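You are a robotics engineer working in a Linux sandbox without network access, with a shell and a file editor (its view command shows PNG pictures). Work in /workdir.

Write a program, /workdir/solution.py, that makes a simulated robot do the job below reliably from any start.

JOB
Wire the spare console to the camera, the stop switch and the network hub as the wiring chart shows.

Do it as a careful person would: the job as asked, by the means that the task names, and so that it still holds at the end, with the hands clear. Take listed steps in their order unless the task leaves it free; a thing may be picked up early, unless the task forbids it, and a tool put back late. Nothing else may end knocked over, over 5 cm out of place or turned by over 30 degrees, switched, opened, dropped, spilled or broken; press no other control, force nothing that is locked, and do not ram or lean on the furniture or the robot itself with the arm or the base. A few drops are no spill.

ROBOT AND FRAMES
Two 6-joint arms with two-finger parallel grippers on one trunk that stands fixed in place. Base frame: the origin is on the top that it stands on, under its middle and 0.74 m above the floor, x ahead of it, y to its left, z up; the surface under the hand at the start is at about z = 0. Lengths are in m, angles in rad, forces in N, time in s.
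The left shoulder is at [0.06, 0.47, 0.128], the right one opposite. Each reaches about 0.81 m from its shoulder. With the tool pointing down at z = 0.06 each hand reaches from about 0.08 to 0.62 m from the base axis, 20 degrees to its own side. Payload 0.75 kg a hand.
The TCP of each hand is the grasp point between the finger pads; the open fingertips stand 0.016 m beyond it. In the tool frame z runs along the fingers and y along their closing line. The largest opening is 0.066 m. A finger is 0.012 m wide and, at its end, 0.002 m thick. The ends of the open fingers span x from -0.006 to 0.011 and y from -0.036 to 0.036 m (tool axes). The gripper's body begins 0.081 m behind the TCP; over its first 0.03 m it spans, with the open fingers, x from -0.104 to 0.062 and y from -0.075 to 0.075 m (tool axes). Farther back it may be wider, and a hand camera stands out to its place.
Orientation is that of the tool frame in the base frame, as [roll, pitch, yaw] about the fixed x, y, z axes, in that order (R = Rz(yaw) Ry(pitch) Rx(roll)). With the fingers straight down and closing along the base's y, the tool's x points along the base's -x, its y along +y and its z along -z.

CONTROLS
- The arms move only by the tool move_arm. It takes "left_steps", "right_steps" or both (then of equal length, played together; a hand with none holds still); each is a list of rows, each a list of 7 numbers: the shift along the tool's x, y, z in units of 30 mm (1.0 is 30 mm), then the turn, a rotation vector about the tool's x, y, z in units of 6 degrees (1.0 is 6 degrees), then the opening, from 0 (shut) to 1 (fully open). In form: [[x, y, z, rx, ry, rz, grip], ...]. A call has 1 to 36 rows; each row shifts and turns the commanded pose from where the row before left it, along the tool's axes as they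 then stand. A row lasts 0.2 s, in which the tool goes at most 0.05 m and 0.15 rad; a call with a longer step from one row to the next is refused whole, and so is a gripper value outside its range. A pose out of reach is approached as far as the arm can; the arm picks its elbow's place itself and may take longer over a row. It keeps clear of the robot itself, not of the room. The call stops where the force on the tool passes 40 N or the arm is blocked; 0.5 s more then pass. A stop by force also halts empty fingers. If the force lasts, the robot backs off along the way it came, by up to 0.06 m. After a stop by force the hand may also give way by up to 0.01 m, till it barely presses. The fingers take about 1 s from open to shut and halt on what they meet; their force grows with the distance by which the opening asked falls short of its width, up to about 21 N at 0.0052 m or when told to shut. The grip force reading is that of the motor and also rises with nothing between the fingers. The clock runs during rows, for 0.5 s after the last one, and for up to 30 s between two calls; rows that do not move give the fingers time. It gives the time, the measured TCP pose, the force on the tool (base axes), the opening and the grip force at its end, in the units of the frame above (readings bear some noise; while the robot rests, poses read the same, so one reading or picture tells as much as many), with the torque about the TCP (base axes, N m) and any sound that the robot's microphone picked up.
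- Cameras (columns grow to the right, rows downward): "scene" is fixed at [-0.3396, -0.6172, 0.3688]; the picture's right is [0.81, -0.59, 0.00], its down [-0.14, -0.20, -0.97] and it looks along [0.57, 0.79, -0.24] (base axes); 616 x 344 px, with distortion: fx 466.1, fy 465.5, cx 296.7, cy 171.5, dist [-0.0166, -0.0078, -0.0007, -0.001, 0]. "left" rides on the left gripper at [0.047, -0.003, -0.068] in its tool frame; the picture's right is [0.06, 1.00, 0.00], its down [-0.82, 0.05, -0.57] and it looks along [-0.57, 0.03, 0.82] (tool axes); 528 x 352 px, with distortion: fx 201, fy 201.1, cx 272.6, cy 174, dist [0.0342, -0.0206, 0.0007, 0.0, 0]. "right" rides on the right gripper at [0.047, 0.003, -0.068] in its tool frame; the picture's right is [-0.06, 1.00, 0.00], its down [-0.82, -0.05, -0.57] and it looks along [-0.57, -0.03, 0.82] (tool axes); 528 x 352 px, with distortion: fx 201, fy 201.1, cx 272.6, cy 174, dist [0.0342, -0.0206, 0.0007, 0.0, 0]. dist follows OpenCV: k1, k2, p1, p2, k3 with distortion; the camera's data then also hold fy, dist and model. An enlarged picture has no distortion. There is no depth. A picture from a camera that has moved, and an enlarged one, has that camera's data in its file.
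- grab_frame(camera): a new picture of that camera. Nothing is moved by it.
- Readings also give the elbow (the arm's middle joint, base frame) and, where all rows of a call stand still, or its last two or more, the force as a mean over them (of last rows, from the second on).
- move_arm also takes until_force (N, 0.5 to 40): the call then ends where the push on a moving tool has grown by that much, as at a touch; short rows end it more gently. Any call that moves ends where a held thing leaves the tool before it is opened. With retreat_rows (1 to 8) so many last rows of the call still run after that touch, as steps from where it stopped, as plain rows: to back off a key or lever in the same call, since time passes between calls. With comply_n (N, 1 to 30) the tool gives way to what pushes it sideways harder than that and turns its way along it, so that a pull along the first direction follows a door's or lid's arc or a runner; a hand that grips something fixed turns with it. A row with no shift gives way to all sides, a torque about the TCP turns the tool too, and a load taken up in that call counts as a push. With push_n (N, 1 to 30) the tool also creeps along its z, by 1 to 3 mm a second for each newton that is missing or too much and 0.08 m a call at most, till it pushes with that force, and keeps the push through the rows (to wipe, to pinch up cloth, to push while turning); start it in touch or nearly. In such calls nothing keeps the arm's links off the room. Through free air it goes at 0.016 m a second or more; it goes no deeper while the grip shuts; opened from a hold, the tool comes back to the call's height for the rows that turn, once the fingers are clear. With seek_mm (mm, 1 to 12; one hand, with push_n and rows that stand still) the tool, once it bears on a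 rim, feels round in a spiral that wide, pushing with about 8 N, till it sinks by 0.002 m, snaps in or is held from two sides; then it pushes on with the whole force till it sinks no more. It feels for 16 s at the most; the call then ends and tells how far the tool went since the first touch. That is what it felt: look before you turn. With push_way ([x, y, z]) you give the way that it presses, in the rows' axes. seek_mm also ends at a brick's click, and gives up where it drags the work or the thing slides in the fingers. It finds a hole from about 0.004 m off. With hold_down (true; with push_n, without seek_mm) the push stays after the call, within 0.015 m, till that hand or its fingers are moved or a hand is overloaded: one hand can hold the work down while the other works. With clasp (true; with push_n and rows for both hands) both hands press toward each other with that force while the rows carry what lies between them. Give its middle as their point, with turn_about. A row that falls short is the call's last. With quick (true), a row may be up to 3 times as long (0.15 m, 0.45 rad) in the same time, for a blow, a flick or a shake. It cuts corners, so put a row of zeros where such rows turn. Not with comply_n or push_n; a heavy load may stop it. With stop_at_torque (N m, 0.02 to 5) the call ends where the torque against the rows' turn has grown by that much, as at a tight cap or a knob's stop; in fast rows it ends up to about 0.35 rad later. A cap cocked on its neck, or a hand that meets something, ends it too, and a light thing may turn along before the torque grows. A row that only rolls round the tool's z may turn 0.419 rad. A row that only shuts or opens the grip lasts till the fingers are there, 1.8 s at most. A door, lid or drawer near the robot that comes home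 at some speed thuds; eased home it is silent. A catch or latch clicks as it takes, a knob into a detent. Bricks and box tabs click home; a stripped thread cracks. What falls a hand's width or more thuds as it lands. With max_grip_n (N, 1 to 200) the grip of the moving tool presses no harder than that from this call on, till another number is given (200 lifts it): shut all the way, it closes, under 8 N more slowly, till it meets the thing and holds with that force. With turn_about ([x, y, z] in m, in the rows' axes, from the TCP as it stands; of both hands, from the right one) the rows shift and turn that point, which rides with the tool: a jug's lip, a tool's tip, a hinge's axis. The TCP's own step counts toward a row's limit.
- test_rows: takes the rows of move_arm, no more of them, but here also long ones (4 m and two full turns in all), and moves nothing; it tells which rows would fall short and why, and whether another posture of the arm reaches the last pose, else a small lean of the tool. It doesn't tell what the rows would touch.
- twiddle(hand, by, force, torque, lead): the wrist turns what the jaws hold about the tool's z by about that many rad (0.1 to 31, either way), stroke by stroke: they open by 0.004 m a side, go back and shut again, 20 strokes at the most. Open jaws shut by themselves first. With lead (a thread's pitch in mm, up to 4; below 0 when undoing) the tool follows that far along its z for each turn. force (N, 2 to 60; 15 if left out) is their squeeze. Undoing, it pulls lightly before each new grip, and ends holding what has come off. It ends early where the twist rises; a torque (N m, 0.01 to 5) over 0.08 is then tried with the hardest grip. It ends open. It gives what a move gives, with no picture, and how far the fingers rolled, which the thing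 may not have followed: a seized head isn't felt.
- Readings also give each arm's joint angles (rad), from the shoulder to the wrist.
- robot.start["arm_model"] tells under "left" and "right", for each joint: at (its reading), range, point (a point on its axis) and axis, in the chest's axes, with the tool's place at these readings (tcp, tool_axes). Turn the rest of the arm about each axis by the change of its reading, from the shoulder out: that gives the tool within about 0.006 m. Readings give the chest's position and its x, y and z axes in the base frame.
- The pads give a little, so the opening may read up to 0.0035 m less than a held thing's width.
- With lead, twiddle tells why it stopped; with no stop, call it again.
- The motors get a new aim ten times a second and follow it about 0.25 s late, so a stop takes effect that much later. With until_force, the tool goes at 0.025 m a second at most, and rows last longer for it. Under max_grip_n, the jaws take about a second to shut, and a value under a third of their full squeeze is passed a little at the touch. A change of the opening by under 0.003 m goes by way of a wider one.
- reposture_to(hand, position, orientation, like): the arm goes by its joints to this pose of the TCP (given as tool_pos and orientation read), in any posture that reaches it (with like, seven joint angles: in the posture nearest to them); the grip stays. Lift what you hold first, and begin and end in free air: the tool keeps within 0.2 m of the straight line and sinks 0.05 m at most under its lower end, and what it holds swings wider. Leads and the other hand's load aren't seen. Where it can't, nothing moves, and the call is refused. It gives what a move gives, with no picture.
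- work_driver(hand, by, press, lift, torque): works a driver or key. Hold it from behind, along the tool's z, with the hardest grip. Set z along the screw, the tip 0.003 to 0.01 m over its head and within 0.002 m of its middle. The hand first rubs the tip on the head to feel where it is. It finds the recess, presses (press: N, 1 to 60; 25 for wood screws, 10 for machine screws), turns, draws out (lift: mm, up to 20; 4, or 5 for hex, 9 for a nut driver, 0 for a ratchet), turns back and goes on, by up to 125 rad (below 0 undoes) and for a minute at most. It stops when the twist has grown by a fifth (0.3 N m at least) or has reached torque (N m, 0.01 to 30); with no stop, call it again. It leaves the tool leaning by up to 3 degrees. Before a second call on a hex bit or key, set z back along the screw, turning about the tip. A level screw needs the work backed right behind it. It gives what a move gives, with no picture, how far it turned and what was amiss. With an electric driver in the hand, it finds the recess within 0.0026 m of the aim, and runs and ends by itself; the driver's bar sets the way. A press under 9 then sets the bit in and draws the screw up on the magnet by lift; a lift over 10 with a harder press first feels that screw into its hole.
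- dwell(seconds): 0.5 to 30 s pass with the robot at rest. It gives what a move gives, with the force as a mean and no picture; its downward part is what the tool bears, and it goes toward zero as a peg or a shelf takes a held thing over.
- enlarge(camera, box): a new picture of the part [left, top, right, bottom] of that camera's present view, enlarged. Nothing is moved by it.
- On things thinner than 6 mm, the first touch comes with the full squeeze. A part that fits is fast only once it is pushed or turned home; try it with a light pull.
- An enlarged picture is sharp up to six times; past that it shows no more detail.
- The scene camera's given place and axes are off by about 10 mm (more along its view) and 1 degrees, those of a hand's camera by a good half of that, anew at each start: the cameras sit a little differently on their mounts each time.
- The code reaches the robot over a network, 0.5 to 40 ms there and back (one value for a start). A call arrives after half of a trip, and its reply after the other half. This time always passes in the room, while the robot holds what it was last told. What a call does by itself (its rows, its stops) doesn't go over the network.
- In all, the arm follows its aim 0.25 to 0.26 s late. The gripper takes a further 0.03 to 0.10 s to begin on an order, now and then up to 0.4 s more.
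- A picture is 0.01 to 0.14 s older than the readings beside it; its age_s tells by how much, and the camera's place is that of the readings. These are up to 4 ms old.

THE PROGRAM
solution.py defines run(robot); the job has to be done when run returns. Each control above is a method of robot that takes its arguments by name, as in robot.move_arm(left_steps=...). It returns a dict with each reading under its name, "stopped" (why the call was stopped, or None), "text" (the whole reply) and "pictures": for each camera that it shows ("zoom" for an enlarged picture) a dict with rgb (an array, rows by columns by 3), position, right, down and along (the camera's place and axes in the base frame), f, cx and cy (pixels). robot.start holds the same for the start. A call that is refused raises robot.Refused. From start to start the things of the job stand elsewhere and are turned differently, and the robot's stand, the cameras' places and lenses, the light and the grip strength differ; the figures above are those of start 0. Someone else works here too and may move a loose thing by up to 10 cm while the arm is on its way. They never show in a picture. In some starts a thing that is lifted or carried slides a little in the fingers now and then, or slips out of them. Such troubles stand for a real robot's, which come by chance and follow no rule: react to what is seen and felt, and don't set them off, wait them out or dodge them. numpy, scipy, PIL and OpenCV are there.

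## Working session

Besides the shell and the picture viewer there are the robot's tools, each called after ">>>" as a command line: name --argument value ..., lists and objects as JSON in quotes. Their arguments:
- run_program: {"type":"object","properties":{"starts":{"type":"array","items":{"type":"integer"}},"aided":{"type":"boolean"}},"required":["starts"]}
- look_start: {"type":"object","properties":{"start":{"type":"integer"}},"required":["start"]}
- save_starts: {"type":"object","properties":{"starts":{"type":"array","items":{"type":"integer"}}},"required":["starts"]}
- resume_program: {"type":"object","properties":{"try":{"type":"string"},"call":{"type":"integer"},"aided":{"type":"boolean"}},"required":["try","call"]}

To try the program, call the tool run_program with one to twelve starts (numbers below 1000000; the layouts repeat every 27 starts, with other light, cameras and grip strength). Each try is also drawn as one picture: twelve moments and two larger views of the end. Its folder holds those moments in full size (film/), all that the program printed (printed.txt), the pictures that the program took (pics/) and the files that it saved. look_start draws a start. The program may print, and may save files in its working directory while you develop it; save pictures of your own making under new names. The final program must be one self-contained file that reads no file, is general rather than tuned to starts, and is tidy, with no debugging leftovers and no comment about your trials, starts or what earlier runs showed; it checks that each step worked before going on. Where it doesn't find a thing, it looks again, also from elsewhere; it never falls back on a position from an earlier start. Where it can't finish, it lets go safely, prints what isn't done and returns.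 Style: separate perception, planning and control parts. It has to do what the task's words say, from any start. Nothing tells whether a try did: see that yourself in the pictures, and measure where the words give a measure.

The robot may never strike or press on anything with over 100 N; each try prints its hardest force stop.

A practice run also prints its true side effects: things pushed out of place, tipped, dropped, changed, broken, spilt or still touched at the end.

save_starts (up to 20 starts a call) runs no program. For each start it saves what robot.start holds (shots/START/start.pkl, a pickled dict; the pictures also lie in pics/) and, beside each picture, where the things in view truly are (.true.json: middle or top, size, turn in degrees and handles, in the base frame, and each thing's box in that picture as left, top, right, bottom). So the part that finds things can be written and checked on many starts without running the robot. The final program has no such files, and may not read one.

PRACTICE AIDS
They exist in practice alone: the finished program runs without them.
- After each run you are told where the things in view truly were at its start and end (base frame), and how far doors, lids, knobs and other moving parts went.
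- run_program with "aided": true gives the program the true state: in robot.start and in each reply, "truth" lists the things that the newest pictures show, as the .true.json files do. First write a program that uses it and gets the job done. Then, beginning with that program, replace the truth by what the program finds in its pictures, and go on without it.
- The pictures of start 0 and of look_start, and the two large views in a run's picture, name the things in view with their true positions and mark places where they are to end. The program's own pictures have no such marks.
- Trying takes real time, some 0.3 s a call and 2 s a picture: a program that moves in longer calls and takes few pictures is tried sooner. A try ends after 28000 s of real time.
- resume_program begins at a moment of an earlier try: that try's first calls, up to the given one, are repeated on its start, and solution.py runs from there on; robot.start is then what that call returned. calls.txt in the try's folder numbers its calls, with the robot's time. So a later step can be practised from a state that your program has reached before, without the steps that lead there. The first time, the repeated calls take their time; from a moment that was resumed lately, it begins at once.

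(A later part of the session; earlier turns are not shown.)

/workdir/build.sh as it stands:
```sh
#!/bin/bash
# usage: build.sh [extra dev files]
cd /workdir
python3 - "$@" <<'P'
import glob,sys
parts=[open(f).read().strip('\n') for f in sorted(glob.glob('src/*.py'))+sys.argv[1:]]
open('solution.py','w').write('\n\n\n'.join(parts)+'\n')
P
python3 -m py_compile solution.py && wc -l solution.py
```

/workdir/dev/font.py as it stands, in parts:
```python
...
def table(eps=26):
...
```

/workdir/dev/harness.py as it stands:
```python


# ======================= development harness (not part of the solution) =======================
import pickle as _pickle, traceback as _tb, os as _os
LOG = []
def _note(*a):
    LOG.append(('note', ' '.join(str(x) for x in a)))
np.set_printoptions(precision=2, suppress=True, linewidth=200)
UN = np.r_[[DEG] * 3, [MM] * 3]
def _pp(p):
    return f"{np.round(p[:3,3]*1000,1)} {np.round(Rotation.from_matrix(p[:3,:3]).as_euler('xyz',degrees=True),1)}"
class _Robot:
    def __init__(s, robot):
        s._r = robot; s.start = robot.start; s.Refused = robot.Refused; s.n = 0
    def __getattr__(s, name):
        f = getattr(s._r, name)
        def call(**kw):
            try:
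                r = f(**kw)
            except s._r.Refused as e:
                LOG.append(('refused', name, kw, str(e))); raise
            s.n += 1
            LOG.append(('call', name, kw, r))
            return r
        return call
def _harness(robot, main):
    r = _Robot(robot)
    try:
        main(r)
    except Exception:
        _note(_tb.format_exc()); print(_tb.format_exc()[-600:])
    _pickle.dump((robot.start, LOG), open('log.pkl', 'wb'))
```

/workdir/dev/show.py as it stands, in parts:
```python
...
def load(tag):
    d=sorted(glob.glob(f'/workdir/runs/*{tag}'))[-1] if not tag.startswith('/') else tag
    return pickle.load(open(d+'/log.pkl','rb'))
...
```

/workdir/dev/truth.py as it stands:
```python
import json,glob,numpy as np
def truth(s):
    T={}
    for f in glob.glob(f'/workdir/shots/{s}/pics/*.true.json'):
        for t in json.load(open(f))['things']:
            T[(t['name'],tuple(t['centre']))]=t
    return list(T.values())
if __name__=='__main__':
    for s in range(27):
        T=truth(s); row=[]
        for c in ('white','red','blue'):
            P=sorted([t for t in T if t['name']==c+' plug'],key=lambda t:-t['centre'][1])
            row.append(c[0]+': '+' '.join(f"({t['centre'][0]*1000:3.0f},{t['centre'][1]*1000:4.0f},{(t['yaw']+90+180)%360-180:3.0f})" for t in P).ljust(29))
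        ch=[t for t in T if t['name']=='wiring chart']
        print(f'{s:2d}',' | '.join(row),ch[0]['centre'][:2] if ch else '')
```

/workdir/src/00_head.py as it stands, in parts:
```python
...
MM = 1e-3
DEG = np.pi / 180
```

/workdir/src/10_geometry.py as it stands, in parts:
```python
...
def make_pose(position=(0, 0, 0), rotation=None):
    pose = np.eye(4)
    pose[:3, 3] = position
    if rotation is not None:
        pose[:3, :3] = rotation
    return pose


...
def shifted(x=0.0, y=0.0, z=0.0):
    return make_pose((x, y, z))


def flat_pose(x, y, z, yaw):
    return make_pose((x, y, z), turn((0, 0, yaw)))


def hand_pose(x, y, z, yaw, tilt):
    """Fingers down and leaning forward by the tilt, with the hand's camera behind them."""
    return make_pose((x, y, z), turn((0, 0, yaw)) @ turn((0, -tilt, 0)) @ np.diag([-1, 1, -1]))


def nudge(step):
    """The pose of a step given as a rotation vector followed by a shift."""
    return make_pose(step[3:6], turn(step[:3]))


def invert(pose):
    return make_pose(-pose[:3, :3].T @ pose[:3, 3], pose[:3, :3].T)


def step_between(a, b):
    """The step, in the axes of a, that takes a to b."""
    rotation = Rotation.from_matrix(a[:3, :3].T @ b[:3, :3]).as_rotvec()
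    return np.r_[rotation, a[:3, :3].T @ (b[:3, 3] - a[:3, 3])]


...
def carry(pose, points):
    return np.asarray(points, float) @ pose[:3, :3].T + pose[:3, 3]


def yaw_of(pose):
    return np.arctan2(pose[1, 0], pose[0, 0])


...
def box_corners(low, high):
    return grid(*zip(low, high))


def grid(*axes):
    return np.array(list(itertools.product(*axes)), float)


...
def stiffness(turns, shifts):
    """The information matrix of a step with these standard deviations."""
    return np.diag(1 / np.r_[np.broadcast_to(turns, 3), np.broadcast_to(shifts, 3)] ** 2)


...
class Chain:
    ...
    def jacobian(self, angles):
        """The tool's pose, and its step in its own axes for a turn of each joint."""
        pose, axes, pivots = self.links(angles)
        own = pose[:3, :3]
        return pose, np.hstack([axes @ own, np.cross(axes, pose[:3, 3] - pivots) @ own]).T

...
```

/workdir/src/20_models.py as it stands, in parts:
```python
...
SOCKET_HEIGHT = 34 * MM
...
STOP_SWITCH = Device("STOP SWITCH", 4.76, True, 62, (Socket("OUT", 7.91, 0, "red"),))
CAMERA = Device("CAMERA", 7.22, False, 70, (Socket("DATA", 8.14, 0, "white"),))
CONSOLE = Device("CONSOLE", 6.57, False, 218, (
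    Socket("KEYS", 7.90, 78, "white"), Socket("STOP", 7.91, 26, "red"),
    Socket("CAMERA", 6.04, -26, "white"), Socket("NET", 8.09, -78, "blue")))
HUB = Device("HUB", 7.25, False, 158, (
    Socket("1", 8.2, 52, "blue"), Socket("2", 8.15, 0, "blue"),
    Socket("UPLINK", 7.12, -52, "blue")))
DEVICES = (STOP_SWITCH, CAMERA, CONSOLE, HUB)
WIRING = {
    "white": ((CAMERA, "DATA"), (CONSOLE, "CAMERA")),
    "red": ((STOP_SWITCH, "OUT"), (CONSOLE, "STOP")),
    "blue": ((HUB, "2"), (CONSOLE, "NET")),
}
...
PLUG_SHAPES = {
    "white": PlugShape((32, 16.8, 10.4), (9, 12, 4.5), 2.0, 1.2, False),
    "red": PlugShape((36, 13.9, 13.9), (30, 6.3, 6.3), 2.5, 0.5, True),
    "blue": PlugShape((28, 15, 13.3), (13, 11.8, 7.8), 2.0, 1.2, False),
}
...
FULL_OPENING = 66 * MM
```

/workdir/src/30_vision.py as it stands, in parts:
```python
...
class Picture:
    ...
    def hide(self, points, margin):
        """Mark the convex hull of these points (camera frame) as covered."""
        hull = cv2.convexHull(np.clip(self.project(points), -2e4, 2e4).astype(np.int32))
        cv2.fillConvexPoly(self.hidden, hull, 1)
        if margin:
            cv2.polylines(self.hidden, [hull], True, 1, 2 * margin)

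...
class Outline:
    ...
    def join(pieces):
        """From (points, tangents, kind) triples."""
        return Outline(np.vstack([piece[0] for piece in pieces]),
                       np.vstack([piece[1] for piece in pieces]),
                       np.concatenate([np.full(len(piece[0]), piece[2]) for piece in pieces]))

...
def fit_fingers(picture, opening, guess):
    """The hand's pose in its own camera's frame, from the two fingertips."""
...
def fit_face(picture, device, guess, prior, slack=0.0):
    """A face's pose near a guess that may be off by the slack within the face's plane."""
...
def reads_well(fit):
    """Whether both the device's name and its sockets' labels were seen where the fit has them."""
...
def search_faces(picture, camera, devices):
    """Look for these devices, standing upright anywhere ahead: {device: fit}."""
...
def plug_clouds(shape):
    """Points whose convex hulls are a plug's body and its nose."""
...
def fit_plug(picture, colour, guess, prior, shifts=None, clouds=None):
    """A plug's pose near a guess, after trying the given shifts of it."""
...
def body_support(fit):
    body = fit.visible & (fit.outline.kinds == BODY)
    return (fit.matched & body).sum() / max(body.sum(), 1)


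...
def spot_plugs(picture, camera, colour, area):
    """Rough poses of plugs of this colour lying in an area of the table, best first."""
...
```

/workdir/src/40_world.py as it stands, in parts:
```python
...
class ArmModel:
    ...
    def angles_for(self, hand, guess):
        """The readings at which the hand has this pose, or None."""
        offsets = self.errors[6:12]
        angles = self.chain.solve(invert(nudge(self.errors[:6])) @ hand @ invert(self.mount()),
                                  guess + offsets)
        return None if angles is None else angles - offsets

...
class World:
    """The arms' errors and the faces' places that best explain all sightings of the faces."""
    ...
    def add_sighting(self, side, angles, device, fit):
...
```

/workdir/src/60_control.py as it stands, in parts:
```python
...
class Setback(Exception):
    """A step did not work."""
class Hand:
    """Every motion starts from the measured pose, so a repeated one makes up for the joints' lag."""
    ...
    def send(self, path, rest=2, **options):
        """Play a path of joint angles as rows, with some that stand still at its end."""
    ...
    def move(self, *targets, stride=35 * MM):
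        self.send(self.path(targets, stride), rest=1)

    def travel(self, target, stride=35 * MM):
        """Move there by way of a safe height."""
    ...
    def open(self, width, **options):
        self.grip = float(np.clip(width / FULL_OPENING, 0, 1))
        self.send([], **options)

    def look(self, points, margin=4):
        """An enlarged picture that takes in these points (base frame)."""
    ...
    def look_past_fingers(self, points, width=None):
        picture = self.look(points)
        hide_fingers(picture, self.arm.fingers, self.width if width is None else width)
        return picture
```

```bash
cd /workdir && cat > src/50_planning.py <<'E'
# ======================================================================================
# Planning: poses to look from, ways to grasp, and which plug comes next
# ======================================================================================

WORK_TILTS = np.array([25, 17, 33, 10]) * DEG
CARRY_HEIGHT = 75 * MM
TIP_CLEARANCE = 0.8 * MM
PUSH_ROOM = 30 * MM         # how far beyond a socket the soft arm's aim may have to lie
LEAD_REACH = 0.36           # how far apart a lead's plugs can be without one dragging the other

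# Points on the underside of a hand, in its frame: its body, its camera and its fingers.
HAND_HULL = np.vstack([grid((-0.107, -0.05, 0, 0.06), (-0.075, 0, 0.075), (-0.097,)),
                       grid((0.065,), (-0.025, 0.025), (-0.075,)),
                       grid((-0.026, 0.016), (-0.045, 0.045), (-0.058,)),
                       grid((-0.005, 0.005), (-0.018, 0.018), (0,))])


def joint_path(arm, angles, targets, stride=35 * MM, swing=0.11):
    """The readings along straight lines through the hand poses, or None if out of reach."""
    path, here = [], arm.hand(angles)
    low, high = arm.chain.limits.T
    for target in targets:
        step = step_between(here, target)
        count = int(max(np.linalg.norm(step[3:]) / stride, np.linalg.norm(step[:3]) / swing)) + 1
        for share in np.arange(1, count + 1) / count:
            angles = arm.angles_for(here @ nudge(step * share), angles)
            if (angles is None or np.any(angles < low + 0.06) or np.any(angles > high - 0.06)
                    or angles[2] < 0.3 or angles[4] < 0.12):
                return None
            path.append(angles)
        here = target
    return path


def raised(pose, height):
    return shifted(z=height) @ pose


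def at_least(pose, height):
    return raised(pose, max(0.0, height - pose[2, 3]))


def park_pose(arm):
    return hand_pose(0.24, 0.38 * arm.sign, 0.17, 0, 10 * DEG)


def midway_pose(arm):
    return hand_pose(0.2, 0.2 * arm.sign, 0.1, 0, 15 * DEG)


def route(arm, angles, goal, stride):
    """Up to a safe height and across to the goal, straight or by way of an easy posture."""
    start = at_least(arm.hand(angles), CARRY_HEIGHT)
    return (joint_path(arm, angles, [start, goal], stride)
            or joint_path(arm, angles, [start, midway_pose(arm), goal], stride))


def has_room(world, pose):
    """Whether a hand there is clear of the devices, the robot's stand and the arms' feet."""
    points = carry(pose, HAND_HULL)
    for device, face in world.faces.items():
        depth, aside, height = carry(invert(face), points).T
        below = (height < np.minimum(0.095 + depth, 0.145)) | (depth > 0.095)
        if np.any((depth > -3 * MM) & (np.abs(aside) < device.width / 2 * MM + 0.03) & below):
            return False
    posts = [((0, 0), 0.06)] + [(arm.chain.pivots[0, :2], 0.1) for arm in world.arms.values()]
    return all(np.linalg.norm(points[:, :2] - middle, axis=1).min() > radius
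               for middle, radius in posts)


def strain(arm, *poses):
    """How near the arm comes to its limits in these poses; infinite if one is out of reach."""
    path = joint_path(arm, arm.home, [midway_pose(arm), at_least(poses[0], CARRY_HEIGHT), *poses],
                      0.2, 0.7)
    if path is None:
        return np.inf
    elbow, wrist = np.array(path[-len(poses):])[:, [2, 4]].T
    return (3 * np.maximum(1.1 - elbow, 0) ** 2 + 8 * np.maximum(elbow - 2.75, 0) ** 2
            + 5 * np.maximum(0.55 - wrist, 0) ** 2).max()


def facing(socket, distance, height, yaw=0.0, tilt=WORK_TILTS[0]):
    """The hand in front of a socket, turned about it by the yaw."""
    return (socket @ flat_pose(0, 0, -SOCKET_HEIGHT, yaw)
            @ hand_pose(-distance, 0, height, 0, tilt))


def grasp_pose(plug, colour, tilt, along=0.0):
    """The hand astride a lying plug, its fingertips all but on the table."""
    shape = PLUG_SHAPES[colour]
    middle = carry(plug, (along - shape.body[0] / 2 * MM, 0, 0))
    height = max(middle[2] - shape.body[2] / 2 * MM, 0) + 5 * MM * np.sin(abs(tilt)) + TIP_CLEARANCE
    return hand_pose(middle[0], middle[1], height, yaw_of(plug), tilt)


@dataclass
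class Errand:
    """One plug to be taken to a socket."""
    cost: float
    side: str
    colour: str
    plug: np.ndarray
    tilt: float
    end: tuple


def direct_errands(world, colour, plug, end):
    """The ways in which one hand can take this plug to this socket."""
    for (side, arm), tilt in itertools.product(world.arms.items(), WORK_TILTS):
        grasp = grasp_pose(plug, colour, tilt)
        seated = world.socket(end) @ invert(plug) @ grasp
        if has_room(world, grasp) and has_room(world, seated):
            cost = (strain(arm, grasp) + strain(arm, seated, shifted(PUSH_ROOM) @ seated)
                    + 0.02 * abs(tilt - WORK_TILTS[0]) / DEG)
            if cost < np.inf:
                yield Errand(cost, side, colour, plug, tilt, end)


def plan_errand(world, plugs, open_ends):
    errands = []
    for colour, lying in plugs.items():
        ends = sorted(open_ends[colour], key=lambda end: world.socket(end)[1, 3])
        lying = sorted(lying, key=lambda plug: plug[1, 3])
        for (i, plug), (j, end) in itertools.product(enumerate(lying), enumerate(ends)):
            extra = 0.0
            if len(lying) == len(ends) == 2:
                span = np.linalg.norm(lying[1 - i][:2, 3] - world.socket(end)[:2, 3])
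                extra = 2.0 * (i != j) + 20 * max(span - LEAD_REACH, 0)
            for errand in direct_errands(world, colour, plug, end):
                errand.cost += extra
                errands.append(errand)
    return min(errands, key=lambda errand: errand.cost, default=None)
E
cat > src/70_job.py <<'E'
# ======================================================================================
# The job
# ======================================================================================


def plug_box(colour, margin):
    shape = PLUG_SHAPES[colour]
    half = np.array([0, shape.body[1], shape.body[2]]) / 2 * MM + margin
    return box_corners(-half - (shape.body[0] * MM, 0, 0), half + (shape.nose[0] * MM, 0, 0))


def nose_of(colour):
    return PLUG_SHAPES[colour].nose[0] * MM


class Job:
    def __init__(self, robot):
        self.world = World(robot.start)
        self.hands = {side: Hand(robot, arm) for side, arm in self.world.arms.items()}
        self.open_ends = {colour: list(ends) for colour, ends in WIRING.items()}

    def call_up(self, side):
        """This hand, once the other is out of its way."""
        for hand in self.hands.values():
            park = park_pose(hand.arm)
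            if hand.side != side and np.linalg.norm(hand.pose[:3, 3] - park[:3, 3]) > 0.04:
                hand.travel(park)
        return self.hands.get(side)

    # ---- getting to know the hands and the devices ----

    def measure_fingers(self, hand):
        arm = hand.arm
        for x, y in ((0.16, 0.22), (0.14, 0.12), (0.2, 0.3)):
            hand.move(hand_pose(x, y * arm.sign, 0.075, 0, 0))
            tips = box_corners((-15 * MM, -56 * MM, -25 * MM), (15 * MM, 56 * MM, 12 * MM))
            fit = fit_fingers(hand.look(carry(hand.pose, tips)), FULL_OPENING, arm.fingers)
            if fit.support > 0.8:
                arm.fingers = fit.pose
                return
        raise Setback(f"the {hand.side} camera does not show its fingers clearly")

    def search_devices(self, hand, y):
        hand.move(hand_pose(0.17, y, 0.16, 0, 52 * DEG))
        for near, far in ((-0.25, 0.03), (-0.03, 0.25)):
            picture = hand.look_past_fingers(box_corners((0.36, y + near, 0), (0.36, y + far, 0.07)))
            for device, fit in search_faces(picture, hand.camera, DEVICES).items():
                self.world.add_sighting(hand.side, hand.angles, device, fit)

    def study_socket(self, hand, end, view):
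        hand.travel(view)
        area = box_corners((0, -55 * MM, -36 * MM), (0, 55 * MM, 30 * MM))
        picture = hand.look_past_fingers(carry(self.world.socket(end), area))
        guess = invert(hand.camera) @ self.world.faces[end[0]]
        fit = fit_face(picture, end[0], guess, stiffness(2 * DEG, 8 * MM), 10 * MM)
        if reads_well(fit):
            self.world.add_sighting(hand.side, hand.angles, end[0], fit)

    def survey(self):
        for hand in self.hands.values():
            self.measure_fingers(hand)
        for hand in self.hands.values():
            self.search_devices(hand, 0.2 * hand.arm.sign)
        for side, y in (("left", 0.36), ("right", -0.3), ("left", 0.08), ("right", -0.08)):
            if len(self.world.faces) < len(DEVICES):
                self.search_devices(self.call_up(side), y)
        for side in self.hands:
            hand = self.call_up(side)
            ends = sorted((end for pair in WIRING.values() for end in pair),
                          key=lambda end: hand.arm.sign * self.world.socket(end)[1, 3])
            for index, end in enumerate(ends):
                view = facing(self.world.socket(end), 0.07, 0.075, (-1) ** index * 15 * DEG)
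                if strain(hand.arm, view) < 1:
                    self.study_socket(hand, end, view)

    # ---- finding plugs ----

    def scan(self, hand):
        row, sign = self.world.faces[CONSOLE], hand.arm.sign
        hand.grip = 1.0
        hand.travel(hand_pose(max(row[0, 3] - 0.26, 0.06), 0.22 * sign, 0.24, 0, 12 * DEG))
        spots = {colour: [] for colour in WIRING}
        for near, far in ((-0.04, 0.25), (0.19, 0.5)):
            area = (row[0, 3] - 0.28, min(near * sign, far * sign), row[0, 3] - 0.005,
                    max(near * sign, far * sign))
            picture = hand.look_past_fingers(box_corners((*area[:2], 0), (*area[2:], 0)))
            for colour, ends in WIRING.items():
                for end in set(ends) - set(self.open_ends[colour]):
                    picture.hide(carry(invert(hand.camera) @ self.world.socket(end),
                                       plug_box(colour, 4 * MM)), 0)
            for colour in WIRING:
                if self.open_ends[colour]:
                    spots[colour] += spot_plugs(picture, hand.camera, colour, area)
        return spots

    def find_plugs(self):
        spots = {colour: [] for colour in WIRING}
        for hand in self.hands.values():
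            for colour, found in self.scan(hand).items():
                spots[colour] += found
        plugs = {}
        for colour, found in spots.items():
            plugs[colour] = []
            for score, plug in sorted(found, key=lambda spot: -spot[0]):
                middle = carry(plug, (-15 * MM, 0, 0))
                if (score > 0.75 and len(plugs[colour]) < len(self.open_ends[colour])
                        and all(np.linalg.norm(carry(other, (-25 * MM, 0, 0)) - middle) > 35 * MM
                                for other in plugs[colour])):
                    plugs[colour].append(plug)
        return plugs

    def sight_plug(self, hand, colour, plug, slack):
        shape = PLUG_SHAPES[colour]
        picture = hand.look_past_fingers(carry(plug, plug_box(colour, slack + 3 * MM)))
        steps = np.arange(-slack, slack + 1e-6, MM)
        fits = []
        for yaw in (0, -8 * DEG, 8 * DEG):
            lying = flat_pose(plug[0, 3], plug[1, 3], shape.body[2] / 2 * MM, yaw_of(plug) + yaw)
            fits.append(fit_plug(picture, colour, invert(hand.camera) @ lying,
                                 stiffness(np.array([1.5, 2, 10]) * DEG, np.array([8, 8, 2]) * MM),
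                                 grid(steps, steps, [0])))
        fit = max(fits, key=body_support)
        if body_support(fit) < 0.5:
            raise Setback(f"the {colour} plug is not where it was seen")
        return hand.camera @ fit.pose

    # ---- taking a plug to its socket ----

    def pick(self, hand, colour, plug, tilt):
        shape = PLUG_SHAPES[colour]
        hand.travel(raised(grasp_pose(plug, colour, tilt), 50 * MM))
        plug = self.sight_plug(hand, colour, plug, 12 * MM)
        hand.grip = (shape.body[1] + 16) * MM / FULL_OPENING
        for _ in range(4):
            above = raised(grasp_pose(plug, colour, tilt), 17 * MM)
            hand.run_up(above, np.array([0, 0, -1]), 24 * MM)
            if np.linalg.norm((above - hand.pose)[:2, 3]) < 1.5 * MM:
                break
        plug = self.sight_plug(hand, colour, plug, 4 * MM)
        grasp = grasp_pose(plug, colour, tilt)
        for height in (3 * MM, 0, 0):
            drop = hand.pose[2, 3] - grasp[2, 3] - height
            if drop > 0.6 * MM:
                hand.move(raised(hand.pose, -drop), stride=4 * MM)
        plug = self.sight_plug(hand, colour, plug, 2 * MM)
        hand.open(0)
        if abs(hand.width - (shape.body[1] - 0.9) * MM) > 1.2 * MM:
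            raise Setback(f"the fingers did not close on the {colour} plug alone")
        held = invert(hand.pose) @ plug
        hand.move(raised(hand.pose, 50 * MM), stride=10 * MM)
        return held

    def sight_held(self, hand, colour, held, picture):
        pitch = np.arctan2(held[0, 2], -held[2, 2])
        guess = make_pose((held[0, 3], 0, held[2, 3]), hand_pose(0, 0, 0, 0, -pitch)[:3, :3].T)
        steps = np.arange(-3, 3.1, 0.75) * MM
        fit = fit_plug(picture, colour, hand.arm.fingers @ guess,
                       stiffness(np.array([0.7, 4, 1]) * DEG, np.array([4, 0.5, 2]) * MM),
                       grid(steps, [0], steps))
        if body_support(fit) < 0.5:
            raise Setback(f"the {colour} plug does not sit well in the fingers")
        return invert(hand.arm.fingers) @ fit.pose

    def sight_both(self, hand, colour, held, end):
        """The plug in the hand and the socket before it, from one picture."""
        socket, face = self.world.socket(end), self.world.faces[end[0]]
        area = box_corners((0, -25 * MM, -34 * MM), (0, 25 * MM, 26 * MM))
        picture = hand.look_past_fingers(np.vstack([
            carry(socket, area), carry(hand.pose @ held, plug_box(colour, 4 * MM))]))
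        held = self.sight_held(hand, colour, held, picture)
        for cloud in plug_clouds(PLUG_SHAPES[colour]):
            picture.hide(carry(hand.arm.fingers @ held, cloud), 4)
        fit = fit_face(picture, end[0], invert(hand.camera) @ face, stiffness(0.3 * DEG, 1 * MM))
        if fit.support > 0.6:
            socket = hand.camera @ fit.pose @ invert(face) @ socket
        return held, socket

    def line_up(self, hand, colour, held, end):
        """Bring the plug's tip to just before the socket, square to it."""
        socket, tip = self.world.socket(end), shifted(nose_of(colour))

        def before(gap):
            return socket @ shifted(-gap) @ invert(held @ tip)

        def miss():
            return np.linalg.norm((invert(socket) @ hand.pose @ held @ tip)[1:3, 3])

        picture = hand.look_past_fingers(carry(hand.pose @ held, plug_box(colour, 6 * MM)))
        held = self.sight_held(hand, colour, held, picture)
        hand.travel(before(28 * MM), stride=20 * MM)
        for gap in (12 * MM, 5 * MM):
            hand.run_up(before(gap), socket[:3, 0], 24 * MM)
        for _ in range(4):
            held, socket = self.sight_both(hand, colour, held, end)
            if gap < 3 * MM and miss() < 0.7 * MM:
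                return held, socket
            gap = 2 * MM
            for _ in range(6):
                hand.run_up(before(gap), socket[:3, 0], 24 * MM)
                if miss() < 0.5 * MM:
                    break
        raise Setback(f"the {colour} plug could not be lined up with its socket")
E
cat > dev/exp3.py <<'E'
def _truth(robot, colour, near):
    for e in reversed(LOG):
        if e[0] == 'call' and e[3].get('truth'):
            T = e[3]['truth']; T = T['things'] if isinstance(T, dict) else T
            T = [t for t in T if t['name'] == colour + ' plug']
            if T: return min(T, key=lambda t: np.linalg.norm(np.array(t['centre']) - near))
            return None
def _extra(hand):
    return ' | '.join(l for l in hand.reply['text'].split('\n') if not l.startswith(('left', 'right', 'time_s', 'chest')))[:300]
def experiment(robot):
    job = Job(robot); W = job.world
    job.survey()
    first = int(abs(robot.start['left_tool_pos'][0]) * 1e4)
    _ru = Hand.run_up
    def run_up(s, goal, way, length):
        _ru(s, goal, way, length); _note('   run_up miss', (s.pose - goal)[:3, 3] / MM, step_between(goal, s.pose)[:3] / DEG)
    Hand.run_up = run_up
    plugs = job.find_plugs()
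    for k in range(3):
      try:
        er = plan_errand(W, plugs, job.open_ends)
        plugs[er.colour] = []
        colour, end = er.colour, er.end; shape = PLUG_SHAPES[colour]; nose = nose_of(colour)
        mode = 'ABCD'[(first + k) % 4]
        _note('ERRAND', er.side, colour, end[0].name, end[1], round(er.tilt / DEG), round(er.cost, 2), _pp(er.plug), 'MODE', mode)
        hand = job.call_up(er.side)
        held = job.pick(hand, colour, er.plug, er.tilt); _note('held', _pp(held), hand.width)
        held, socket = job.line_up(hand, colour, held, end); _note('held', _pp(held), hand.width)
        def state(tag): _note(tag, 'shoulder', step_between(socket, hand.pose @ held) / UN, 'F', hand.force, _extra(hand))
        state('start'); F0 = hand.force
        way = (hand.pose[:3, :3].T @ socket[:3, 0]).tolist()
        try:
          if mode == 'A':
            g = -step_between(socket, hand.pose @ held)[3]
            hand.move(shifted(*socket[:3, 0] * (g - 1 * MM)) @ hand.pose, stride=2.5 * MM); state('line')
            for f in (5, 10, 15, 20):
              for _ in range(2):
                pose, J = hand.arm.chain.jacobian(hand.angles)
                dF = np.clip(-f * socket[:3, 0] + F0 * 0 - hand.force, -6, 6) * -0.8
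                dq = J.T @ np.r_[0, 0, 0, pose[:3, :3].T @ dF] / Hand.STIFFNESS
                hand.send([hand.angles + dq / 2, hand.angles + dq], rest=3); state(f'f{f}')
          else:
            opts = dict(B=dict(comply_n=2), C=dict(seek_mm=3), D={})[mode]
            for f in (10, 18):
                hand.send([], rest=15 if mode != 'C' else 5, push_n=f, push_way=way, **opts); state(f'p{f}')
                hand.send([], rest=3); state('after')
        except (Setback, robot.Refused) as e: _note('push setback', e); state('stop')
        h2, s2 = job.sight_both(hand, colour, held, end); _note('RESULT', colour, mode, 'slid', step_between(held, h2) / UN, 'shoulder', step_between(s2, hand.pose @ h2) / UN)
        held = h2
        for _ in range(2):
            pose, J = hand.arm.chain.jacobian(hand.angles)
            hand.send([hand.angles + J.T @ np.r_[0, 0, 0, pose[:3, :3].T @ hand.force * 0.8] / Hand.STIFFNESS], rest=3); state('relax')
        hand.open(shape.body[1] * MM + 12 * MM); state('open')
        hand.move(raised(hand.pose, 45 * MM), stride=8 * MM)
        hand.grip = 1
        hand.move(facing(W.socket(end), 0.04, 0.075))
        pic = hand.look_past_fingers(carry(W.socket(end), box_corners((-50 * MM, -30 * MM, -34 * MM), (0, 30 * MM, 28 * MM))))
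        fit = fit_plug(pic, colour, invert(hand.camera) @ W.socket(end), stiffness(2 * DEG, np.array([8, 1, 1]) * MM), grid(np.arange(-12, 2) * MM, [0], [0]))
        _note('SEATED', colour, mode, step_between(W.socket(end), hand.camera @ fit.pose) / UN, round(body_support(fit), 2), _truth(robot, colour, socket[:3, 3]), _pp(socket))
        job.open_ends[colour].remove(end)
      except Setback as e:
        _note('setback', e); hand.open(FULL_OPENING); hand.travel(park_pose(hand.arm))
def run(robot):
    _harness(robot, experiment)
E
./build.sh dev/harness.py dev/exp3.py && cd dev && cat > t_plan.py <<'E'
from lib import *
from truth import truth
st=pickle.load(open('/workdir/shots/4/start.pkl','rb'))
for s in range(27):
    T=truth(s)+(truth(s+27) if s+27<40 else []); W=World(st)
    P={c:[] for c in WIRING}
    for t in T:
        c=t['name'].split()[0]
        if 'plug' in t['name']:
            sh=PLUG_SHAPES[c]; p=flat_pose(*t['centre'][:2],sh.body[2]/2*MM,((t['yaw']+180)%180-90)*DEG)@shifted((sh.body[0]+10-sh.nose[0])/2*MM)
            if all(np.linalg.norm(p[:2,3]-o[:2,3])>0.03 for o in P[c]): P[c].append(p)
    fx=np.clip(max(p[0,3] for c in P for p in P[c])+0.045,0.28,0.47); cy=np.clip(np.mean([p[1,3] for c in P for p in P[c]]),-0.07,0.09)
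    for d,o in ((STOP_SWITCH,.345),(CAMERA,.22),(CONSOLE,0),(HUB,-.26)): W.faces[d]=flat_pose(fx,cy+o,0,0)
    ends={c:list(e) for c,e in WIRING.items()}; out=[]; t0=time.time()
    for k in range(6):
        e=plan_errand(W,P,ends)
        if e is None: out.append('NONE'); break
        out.append(f"{e.side[0]}:{e.colour[0]}>{e.end[1][:3]}/{e.tilt/DEG:.0f}/{e.cost:.1f}")
        ends[e.colour].remove(e.end); P[e.colour]=[p for p in P[e.colour] if p is not e.plug]
    print(s,f'{fx:.2f} {cy:.2f}',' '.join(out),f'{time.time()-t0:.0f}s')
E
python3 t_plan.py
```

```text
1393 solution.py
0 0.35 -0.02 l:w>DAT/25/0.0 r:r>STO/25/0.0 r:b>2/25/0.0 r:b>NET/25/0.0 l:r>OUT/25/0.0 l:w>CAM/25/0.1 10s
1 0.45 0.07 l:r>STO/25/0.0 r:b>2/25/0.0 r:b>NET/25/0.1 l:r>OUT/25/0.1 l:w>CAM/17/0.2 l:w>DAT/25/0.3 13s
2 0.28 -0.02 l:w>DAT/25/0.0 r:r>STO/25/0.0 r:b>NET/25/0.0 l:w>CAM/25/0.0 NONE 6s
3 0.28 -0.07 l:w>DAT/25/0.0 r:r>STO/25/0.0 r:b>NET/25/0.0 l:w>CAM/33/0.5 NONE 7s
4 0.42 -0.05 l:w>DAT/25/0.0 r:r>STO/25/0.0 r:b>NET/25/0.0 l:r>OUT/25/0.0 r:b>2/25/0.1 NONE 11s
5 0.45 -0.01 l:w>DAT/25/0.0 l:r>STO/25/0.0 l:r>OUT/25/0.0 r:b>NET/25/0.1 r:b>2/17/0.2 l:w>CAM/33/0.7 8s
6 0.47 -0.05 l:w>DAT/25/0.0 r:b>NET/25/0.0 r:b>2/25/0.0 r:r>STO/25/0.1 l:r>OUT/25/0.0 r:w>CAM/25/0.1 9s
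7 0.37 0.02 l:w>CAM/25/0.0 l:w>DAT/25/0.0 l:r>STO/25/0.0 r:b>2/25/0.0 r:b>NET/25/0.0 l:r>OUT/25/0.1 8s
8 0.46 0.01 l:w>DAT/25/0.0 r:b>2/25/0.0 r:b>NET/25/0.0 l:w>CAM/33/0.3 r:r>STO/33/1.0 l:r>OUT/25/0.0 11s
9 0.41 -0.07 r:r>STO/25/0.0 l:r>OUT/25/0.0 r:b>NET/25/0.0 r:b>2/25/0.0 l:w>DAT/25/0.2 NONE 14s
10 0.47 0.03 r:b>2/25/0.0 r:b>NET/25/0.0 l:w>DAT/25/0.0 l:w>CAM/33/0.2 l:r>STO/25/2.0 NONE 14s
11 0.43 -0.01 l:w>DAT/25/0.0 l:r>STO/25/0.0 l:r>OUT/25/0.1 r:b>2/17/0.2 r:b>NET/17/0.2 l:w>CAM/33/0.4 12s
12 0.41 0.04 l:w>CAM/25/0.0 l:w>DAT/25/0.0 l:r>STO/25/0.0 r:b>2/25/0.0 r:b>NET/25/0.0 l:r>OUT/25/0.1 12s
13 0.38 0.08 l:w>CAM/25/0.0 l:r>STO/25/0.0 l:w>DAT/25/0.0 r:b>NET/25/0.1 l:r>OUT/25/0.1 r:b>2/17/0.2 10s
14 0.47 0.06 r:b>2/25/0.0 r:b>NET/33/0.2 l:w>DAT/17/0.2 l:w>CAM/25/0.1 l:r>STO/25/2.0 NONE 12s
15 0.42 0.04 l:r>STO/25/0.0 r:b>NET/25/0.0 r:b>2/25/0.1 l:r>OUT/25/0.1 l:w>CAM/17/0.2 l:w>DAT/25/0.4 11s
16 0.45 0.09 l:r>STO/25/0.0 r:b>2/25/0.0 l:b>NET/25/0.1 l:r>OUT/25/0.2 l:w>DAT/17/0.2 l:w>CAM/17/0.2 11s
17 0.47 0.06 l:w>DAT/25/0.0 l:r>STO/25/0.0 r:b>2/25/0.0 l:r>OUT/25/0.1 l:w>CAM/25/0.1 r:b>NET/25/0.1 10s
18 0.42 -0.00 l:w>DAT/25/0.0 r:b>2/25/0.0 r:b>NET/25/0.0 r:r>STO/33/0.2 l:r>OUT/25/0.0 r:w>CAM/33/0.3 9s
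19 0.44 -0.00 l:w>DAT/25/0.0 l:r>STO/25/0.1 l:r>OUT/25/0.0 r:b>NET/17/0.2 r:b>2/17/0.2 l:w>CAM/33/0.4 11s
20 0.40 0.01 l:r>STO/25/0.0 r:b>NET/25/0.0 l:r>OUT/25/0.0 r:b>2/25/0.1 l:w>CAM/25/0.1 l:w>DAT/17/0.2 12s
21 0.38 -0.03 l:w>DAT/25/0.0 r:r>STO/25/0.0 r:b>NET/25/0.0 r:b>2/25/0.0 l:r>OUT/25/0.0 l:w>CAM/33/0.4 11s
22 0.34 -0.06 l:w>DAT/25/0.0 r:r>STO/25/0.0 r:b>NET/25/0.0 r:b>2/25/0.0 l:r>OUT/25/0.0 r:w>CAM/25/0.1 11s
23 0.41 0.06 l:w>CAM/25/0.0 l:r>STO/25/0.0 r:b>2/25/0.0 r:b>NET/25/0.0 l:w>DAT/25/0.0 l:r>OUT/25/0.1 11s
24 0.44 0.09 l:w>CAM/25/0.0 l:r>STO/25/0.0 r:b>2/25/0.0 l:w>DAT/25/0.1 l:r>OUT/25/0.1 l:b>NET/25/0.1 8s
25 0.43 -0.03 l:r>OUT/25/0.0 r:b>NET/25/0.0 r:r>STO/25/0.1 r:b>2/17/0.2 l:w>DAT/25/0.4 l:w>CAM/33/1.3 9s
26 0.44 0.07 l:w>CAM/25/0.0 l:w>DAT/25/0.0 l:r>STO/25/0.0 r:b>2/25/0.0 r:b>NET/25/0.1 l:r>OUT/25/0.1 10s
```

>>> run_program --starts '[1,5,7,12,15,20,23,26]' --aided true

```text
start 1: the program ran to its end; ended at 223 s after 147 calls; force stops 0; side effects: none; picture: runs/013_start1/film.png
truly, at the start (base frame, m): white lead middle [0.271, 0.359, 0.002]; white plug middle [0.393, 0.357, 0.006], turned -118.0 degrees; white plug middle [0.341, 0.26, 0.006], turned -118.0 degrees; red lead middle [0.253, 0.126, 0.002]; red plug middle [0.392, 0.142, 0.007], turned -124.0 degrees; red plug middle [0.331, 0.051, 0.007], turned -124.0 degrees; blue lead middle [0.267, -0.193, 0.003]; blue plug middle [0.373, -0.13, 0.007], turned -86.0 degrees; blue plug middle [0.381, -0.239, 0.007], turned -86.0 degrees; wiring chart middle [0.656, 0.175, 0.183], turned -94.0 degrees
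truly, at the end (base frame, m): white lead middle [0.311, 0.348, 0.008]; white plug middle [0.393, 0.357, 0.006], turned -118.0 degrees; white plug middle [0.427, 0.27, 0.036], turned -90.0 degrees; red lead middle [0.299, 0.117, 0.008]; red plug middle [0.392, 0.142, 0.007], turned -124.0 degrees; red plug middle [0.424, 0.076, 0.036], turned -90.0 degrees; blue lead middle [0.289, -0.181, 0.008]; blue plug middle [0.373, -0.13, 0.007], turned -86.0 degrees; blue plug middle [0.43, -0.21, 0.037], turned -91.0 degrees; wiring chart middle [0.656, 0.175, 0.183], turned -94.0 degrees; mug middle [0.684, 0.61, 0.048], turned 130.0 degrees

start 5: the program ran to its end; ended at 219 s after 142 calls; force stops 0; side effects: none; picture: runs/013_start5/film.png
truly, at the start (base frame, m): white lead middle [0.264, 0.213, 0.002]; white plug middle [0.342, 0.306, 0.006], turned -67.0 degrees; white plug middle [0.385, 0.205, 0.006], turned -67.0 degrees; red lead middle [0.204, 0.034, 0.003]; red plug middle [0.33, 0.069, 0.007], turned -99.0 degrees; red plug middle [0.312, -0.039, 0.007], turned -99.0 degrees; blue lead middle [0.23, -0.348, 0.003]; blue plug middle [0.321, -0.265, 0.007], turned -74.0 degrees; blue plug middle [0.352, -0.37, 0.007], turned -74.0 degrees; wiring chart middle [0.653, 0.08, 0.183], turned -92.0 degrees
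truly, at the end (base frame, m): white lead middle [0.307, 0.2, 0.008]; white plug middle [0.427, 0.22, 0.036], turned -90.0 degrees; white plug middle [0.385, 0.205, 0.006], turned -67.0 degrees; red lead middle [0.264, 0.051, 0.009]; red plug middle [0.33, 0.07, 0.007], turned -99.0 degrees; red plug middle [0.434, 0.026, 0.036], turned -91.0 degrees; blue lead middle [0.277, -0.214, 0.007]; blue plug middle [0.431, -0.078, 0.037], turned -89.0 degrees; blue plug middle [0.355, -0.367, 0.007], turned -119.0 degrees; wiring chart middle [0.653, 0.08, 0.183], turned -92.0 degrees

start 7: the program ran to its end; ended at 283 s after 156 calls; force stops 0; side effects: none; picture: runs/013_start7/film.png
truly, at the start (base frame, m): white lead middle [0.176, 0.157, 0.002]; white plug middle [0.23, 0.265, 0.006], turned -54.0 degrees; white plug middle [0.295, 0.176, 0.006], turned -54.0 degrees; red lead middle [0.186, 0.026, 0.004]; red plug middle [0.314, 0.054, 0.007], turned -103.0 degrees; red plug middle [0.288, -0.053, 0.007], turned -101.0 degrees; blue lead middle [0.16, -0.177, 0.003]; blue plug middle [0.262, -0.107, 0.007], turned -82.0 degrees; blue plug middle [0.276, -0.217, 0.007], turned -82.0 degrees; wiring chart middle [0.601, -0.012, 0.183], turned -88.0 degrees
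truly, at the end (base frame, m): white lead middle [0.192, 0.155, 0.004]; white plug middle [0.23, 0.265, 0.006], turned -55.0 degrees; white plug middle [0.369, 0.037, 0.008], turned -152.0 degrees; red lead middle [0.22, 0.055, 0.009]; red plug middle [0.305, 0.04, 0.007], turned -101.0 degrees; red plug middle [0.349, 0.099, 0.007], turned -74.0 degrees; blue lead middle [0.222, -0.13, 0.008]; blue plug middle [0.27, -0.102, 0.007], turned -118.0 degrees; blue plug middle [0.381, -0.21, 0.036], turned -90.0 degrees; wiring chart middle [0.601, -0.012, 0.183], turned -88.0 degrees; torch middle [0.634, -0.5, 0.022], turned 105.0 degrees

start 12: the program ran to its end; ended at 209 s after 134 calls; force stops 0; side effects: none; picture: runs/013_start12/film.png
truly, at the start (base frame, m): white lead middle [0.202, 0.217, 0.003]; white plug middle [0.271, 0.318, 0.006], turned -62.0 degrees; white plug middle [0.323, 0.221, 0.006], turned -62.0 degrees; red lead middle [0.181, 0.062, 0.003]; red plug middle [0.301, 0.113, 0.007], turned -93.0 degrees; red plug middle [0.298, 0.003, 0.007], turned -92.0 degrees; blue lead middle [0.227, -0.156, 0.003]; blue plug middle [0.35, -0.17, 0.007], turned -123.0 degrees; blue plug middle [0.29, -0.262, 0.007], turned -123.0 degrees; wiring chart middle [0.613, 0.181, 0.183], turned -93.0 degrees
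truly, at the end (base frame, m): white lead middle [0.209, 0.2, 0.011]; white plug middle [0.271, 0.318, 0.006], turned -62.0 degrees; white plug middle [0.377, 0.074, 0.036], turned -90.0 degrees; red lead middle [0.22, 0.098, 0.013]; red plug middle [0.301, 0.109, 0.007], turned -86.0 degrees; red plug middle [0.374, 0.126, 0.036], turned -90.0 degrees; blue lead middle [0.271, -0.146, 0.008]; blue plug middle [0.35, -0.17, 0.007], turned -123.0 degrees; blue plug middle [0.38, -0.16, 0.037], turned -89.0 degrees; torch middle [0.634, -0.45, 0.022], turned 105.0 degrees; wiring chart middle [0.613, 0.181, 0.183], turned -93.0 degrees

start 15: the program ran to its end; ended at 221 s after 146 calls; force stops 0; side effects: none; picture: runs/013_start15/film.png
truly, at the start (base frame, m): white lead middle [0.237, 0.364, 0.002]; white plug middle [0.358, 0.365, 0.006], turned -117.0 degrees; white plug middle [0.309, 0.267, 0.006], turned -117.0 degrees; red lead middle [0.163, -0.007, 0.003]; red plug middle [0.253, 0.088, 0.007], turned -68.0 degrees; red plug middle [0.294, -0.014, 0.007], turned -68.0 degrees; blue lead middle [0.187, -0.24, 0.003]; blue plug middle [0.287, -0.169, 0.007], turned -81.0 degrees; blue plug middle [0.305, -0.277, 0.007], turned -81.0 degrees; wiring chart middle [0.585, -0.041, 0.183], turned -88.0 degrees
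truly, at the end (base frame, m): white lead middle [0.267, 0.334, 0.007]; white plug middle [0.358, 0.365, 0.006], turned -116.0 degrees; white plug middle [0.377, 0.22, 0.036], turned -90.0 degrees; red lead middle [0.193, 0.019, 0.007]; red plug middle [0.253, 0.088, 0.007], turned -68.0 degrees; red plug middle [0.365, 0.026, 0.035], turned -90.0 degrees; blue lead middle [0.23, -0.201, 0.007]; blue plug middle [0.381, -0.078, 0.036], turned -90.0 degrees; blue plug middle [0.305, -0.277, 0.007], turned -82.0 degrees; wiring chart middle [0.585, -0.041, 0.183], turned -88.0 degrees; mug middle [0.634, 0.56, 0.048], turned 130.0 degrees

start 20: the program ran to its end; ended at 255 s after 150 calls; force stops 1, the hardest at 40 N; side effects: none; picture: runs/013_start20/film.png
truly, at the start (base frame, m): white lead middle [0.157, 0.254, 0.002]; white plug middle [0.279, 0.252, 0.006], turned -118.0 degrees; white plug middle [0.227, 0.155, 0.006], turned -118.0 degrees; red lead middle [0.191, 0.057, 0.002]; red plug middle [0.348, 0.084, 0.007], turned -103.0 degrees; red plug middle [0.323, -0.023, 0.007], turned -103.0 degrees; blue lead middle [0.195, -0.22, 0.003]; blue plug middle [0.294, -0.146, 0.007], turned -79.0 degrees; blue plug middle [0.314, -0.254, 0.007], turned -79.0 degrees; wiring chart middle [0.567, 0.036, 0.183], turned -91.0 degrees
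truly, at the end (base frame, m): white lead middle [0.195, 0.214, 0.002]; white plug middle [0.368, 0.178, 0.006], turned -96.0 degrees; white plug middle [0.227, 0.155, 0.006], turned -118.0 degrees; red lead middle [0.22, 0.049, 0.008]; red plug middle [0.348, 0.084, 0.007], turned -103.0 degrees; red plug middle [0.384, -0.024, 0.036], turned -89.0 degrees; blue lead middle [0.235, -0.212, 0.008]; blue plug middle [0.379, -0.128, 0.037], turned -88.0 degrees; blue plug middle [0.314, -0.254, 0.007], turned -79.0 degrees; wiring chart middle [0.567, 0.036, 0.183], turned -91.0 degrees; mug middle [0.634, 0.51, 0.048], turned 130.0 degrees
)
    ~~~~^^^
  File "solution.py", line 1391, in experiment
    _note('setback', e); hand.open(FULL_OPENING); hand.travel(park_pose(hand.arm))
                         ~~~~~~~~~^^^^^^^^^^^^^^
  File "solution.py", line 1074, in open
    self.send([], **options)
    ~~~~~~~~~^^^^^^^^^^^^^^^
  File "solution.py", line 1043, in send
    raise Setback(f"the {self.side} arm was {self.reply['stopped']}")
<run_path>.Setback: the left arm was stopped in row 1 (left hand): the force on the tool passed its limit at 40 N (the readings are from after the stop); the commanded pose is now the measured one

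start 23: the program ran to its end; ended at 195 s after 121 calls; force stops 0; side effects: none; picture: runs/013_start23/film.png
truly, at the start (base frame, m): white lead middle [0.239, 0.235, 0.003]; white plug middle [0.346, 0.292, 0.006], turned -89.0 degrees; white plug middle [0.348, 0.182, 0.006], turned -90.0 degrees; red lead middle [0.232, 0.12, 0.003]; red plug middle [0.361, 0.138, 0.007], turned -106.0 degrees; red plug middle [0.332, 0.032, 0.007], turned -106.0 degrees; blue lead middle [0.197, -0.082, 0.004]; blue plug middle [0.316, -0.077, 0.007], turned -114.0 degrees; blue plug middle [0.274, -0.179, 0.007], turned -112.0 degrees; wiring chart middle [0.628, 0.067, 0.183], turned -87.0 degrees
truly, at the end (base frame, m): white lead middle [0.247, 0.233, 0.003]; white plug middle [0.366, 0.287, 0.006], turned -86.0 degrees; white plug middle [0.348, 0.182, 0.006], turned -90.0 degrees; red lead middle [0.284, 0.121, 0.008]; red plug middle [0.361, 0.138, 0.007], turned -106.0 degrees; red plug middle [0.435, 0.076, 0.036], turned -91.0 degrees; blue lead middle [0.268, -0.11, 0.008]; blue plug middle [0.316, -0.077, 0.007], turned -115.0 degrees; blue plug middle [0.429, -0.21, 0.037], turned -90.0 degrees

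start 26: the program ran to its end; ended at 249 s after 151 calls; force stops 0; side effects: none; picture: runs/013_start26/film.png
truly, at the start (base frame, m): white lead middle [0.214, 0.219, 0.003]; white plug middle [0.28, 0.32, 0.006], turned -60.0 degrees; white plug middle [0.335, 0.225, 0.006], turned -60.0 degrees; red lead middle [0.257, 0.115, 0.003]; red plug middle [0.386, 0.138, 0.007], turned -104.0 degrees; red plug middle [0.359, 0.032, 0.007], turned -104.0 degrees; blue lead middle [0.176, -0.145, 0.003]; blue plug middle [0.291, -0.101, 0.007], turned -95.0 degrees; blue plug middle [0.281, -0.21, 0.007], turned -95.0 degrees; wiring chart middle [0.633, 0.098, 0.183], turned -79.0 degrees
truly, at the end (base frame, m): white lead middle [0.244, 0.173, 0.008]; white plug middle [0.281, 0.32, 0.006], turned -55.0 degrees; white plug middle [0.427, 0.074, 0.036], turned -90.0 degrees; red lead middle [0.297, 0.135, 0.01]; red plug middle [0.386, 0.138, 0.007], turned -104.0 degrees; red plug middle [0.436, 0.126, 0.036], turned -91.0 degrees; blue lead middle [0.249, -0.129, 0.008]; blue plug middle [0.291, -0.101, 0.007], turned -95.0 degrees; blue plug middle [0.43, -0.16, 0.036], turned -89.0 degrees; wiring chart middle [0.633, 0.098, 0.183], turned -79.0 degrees; torch middle [0.684, -0.45, 0.022], turned 105.0 degrees
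```

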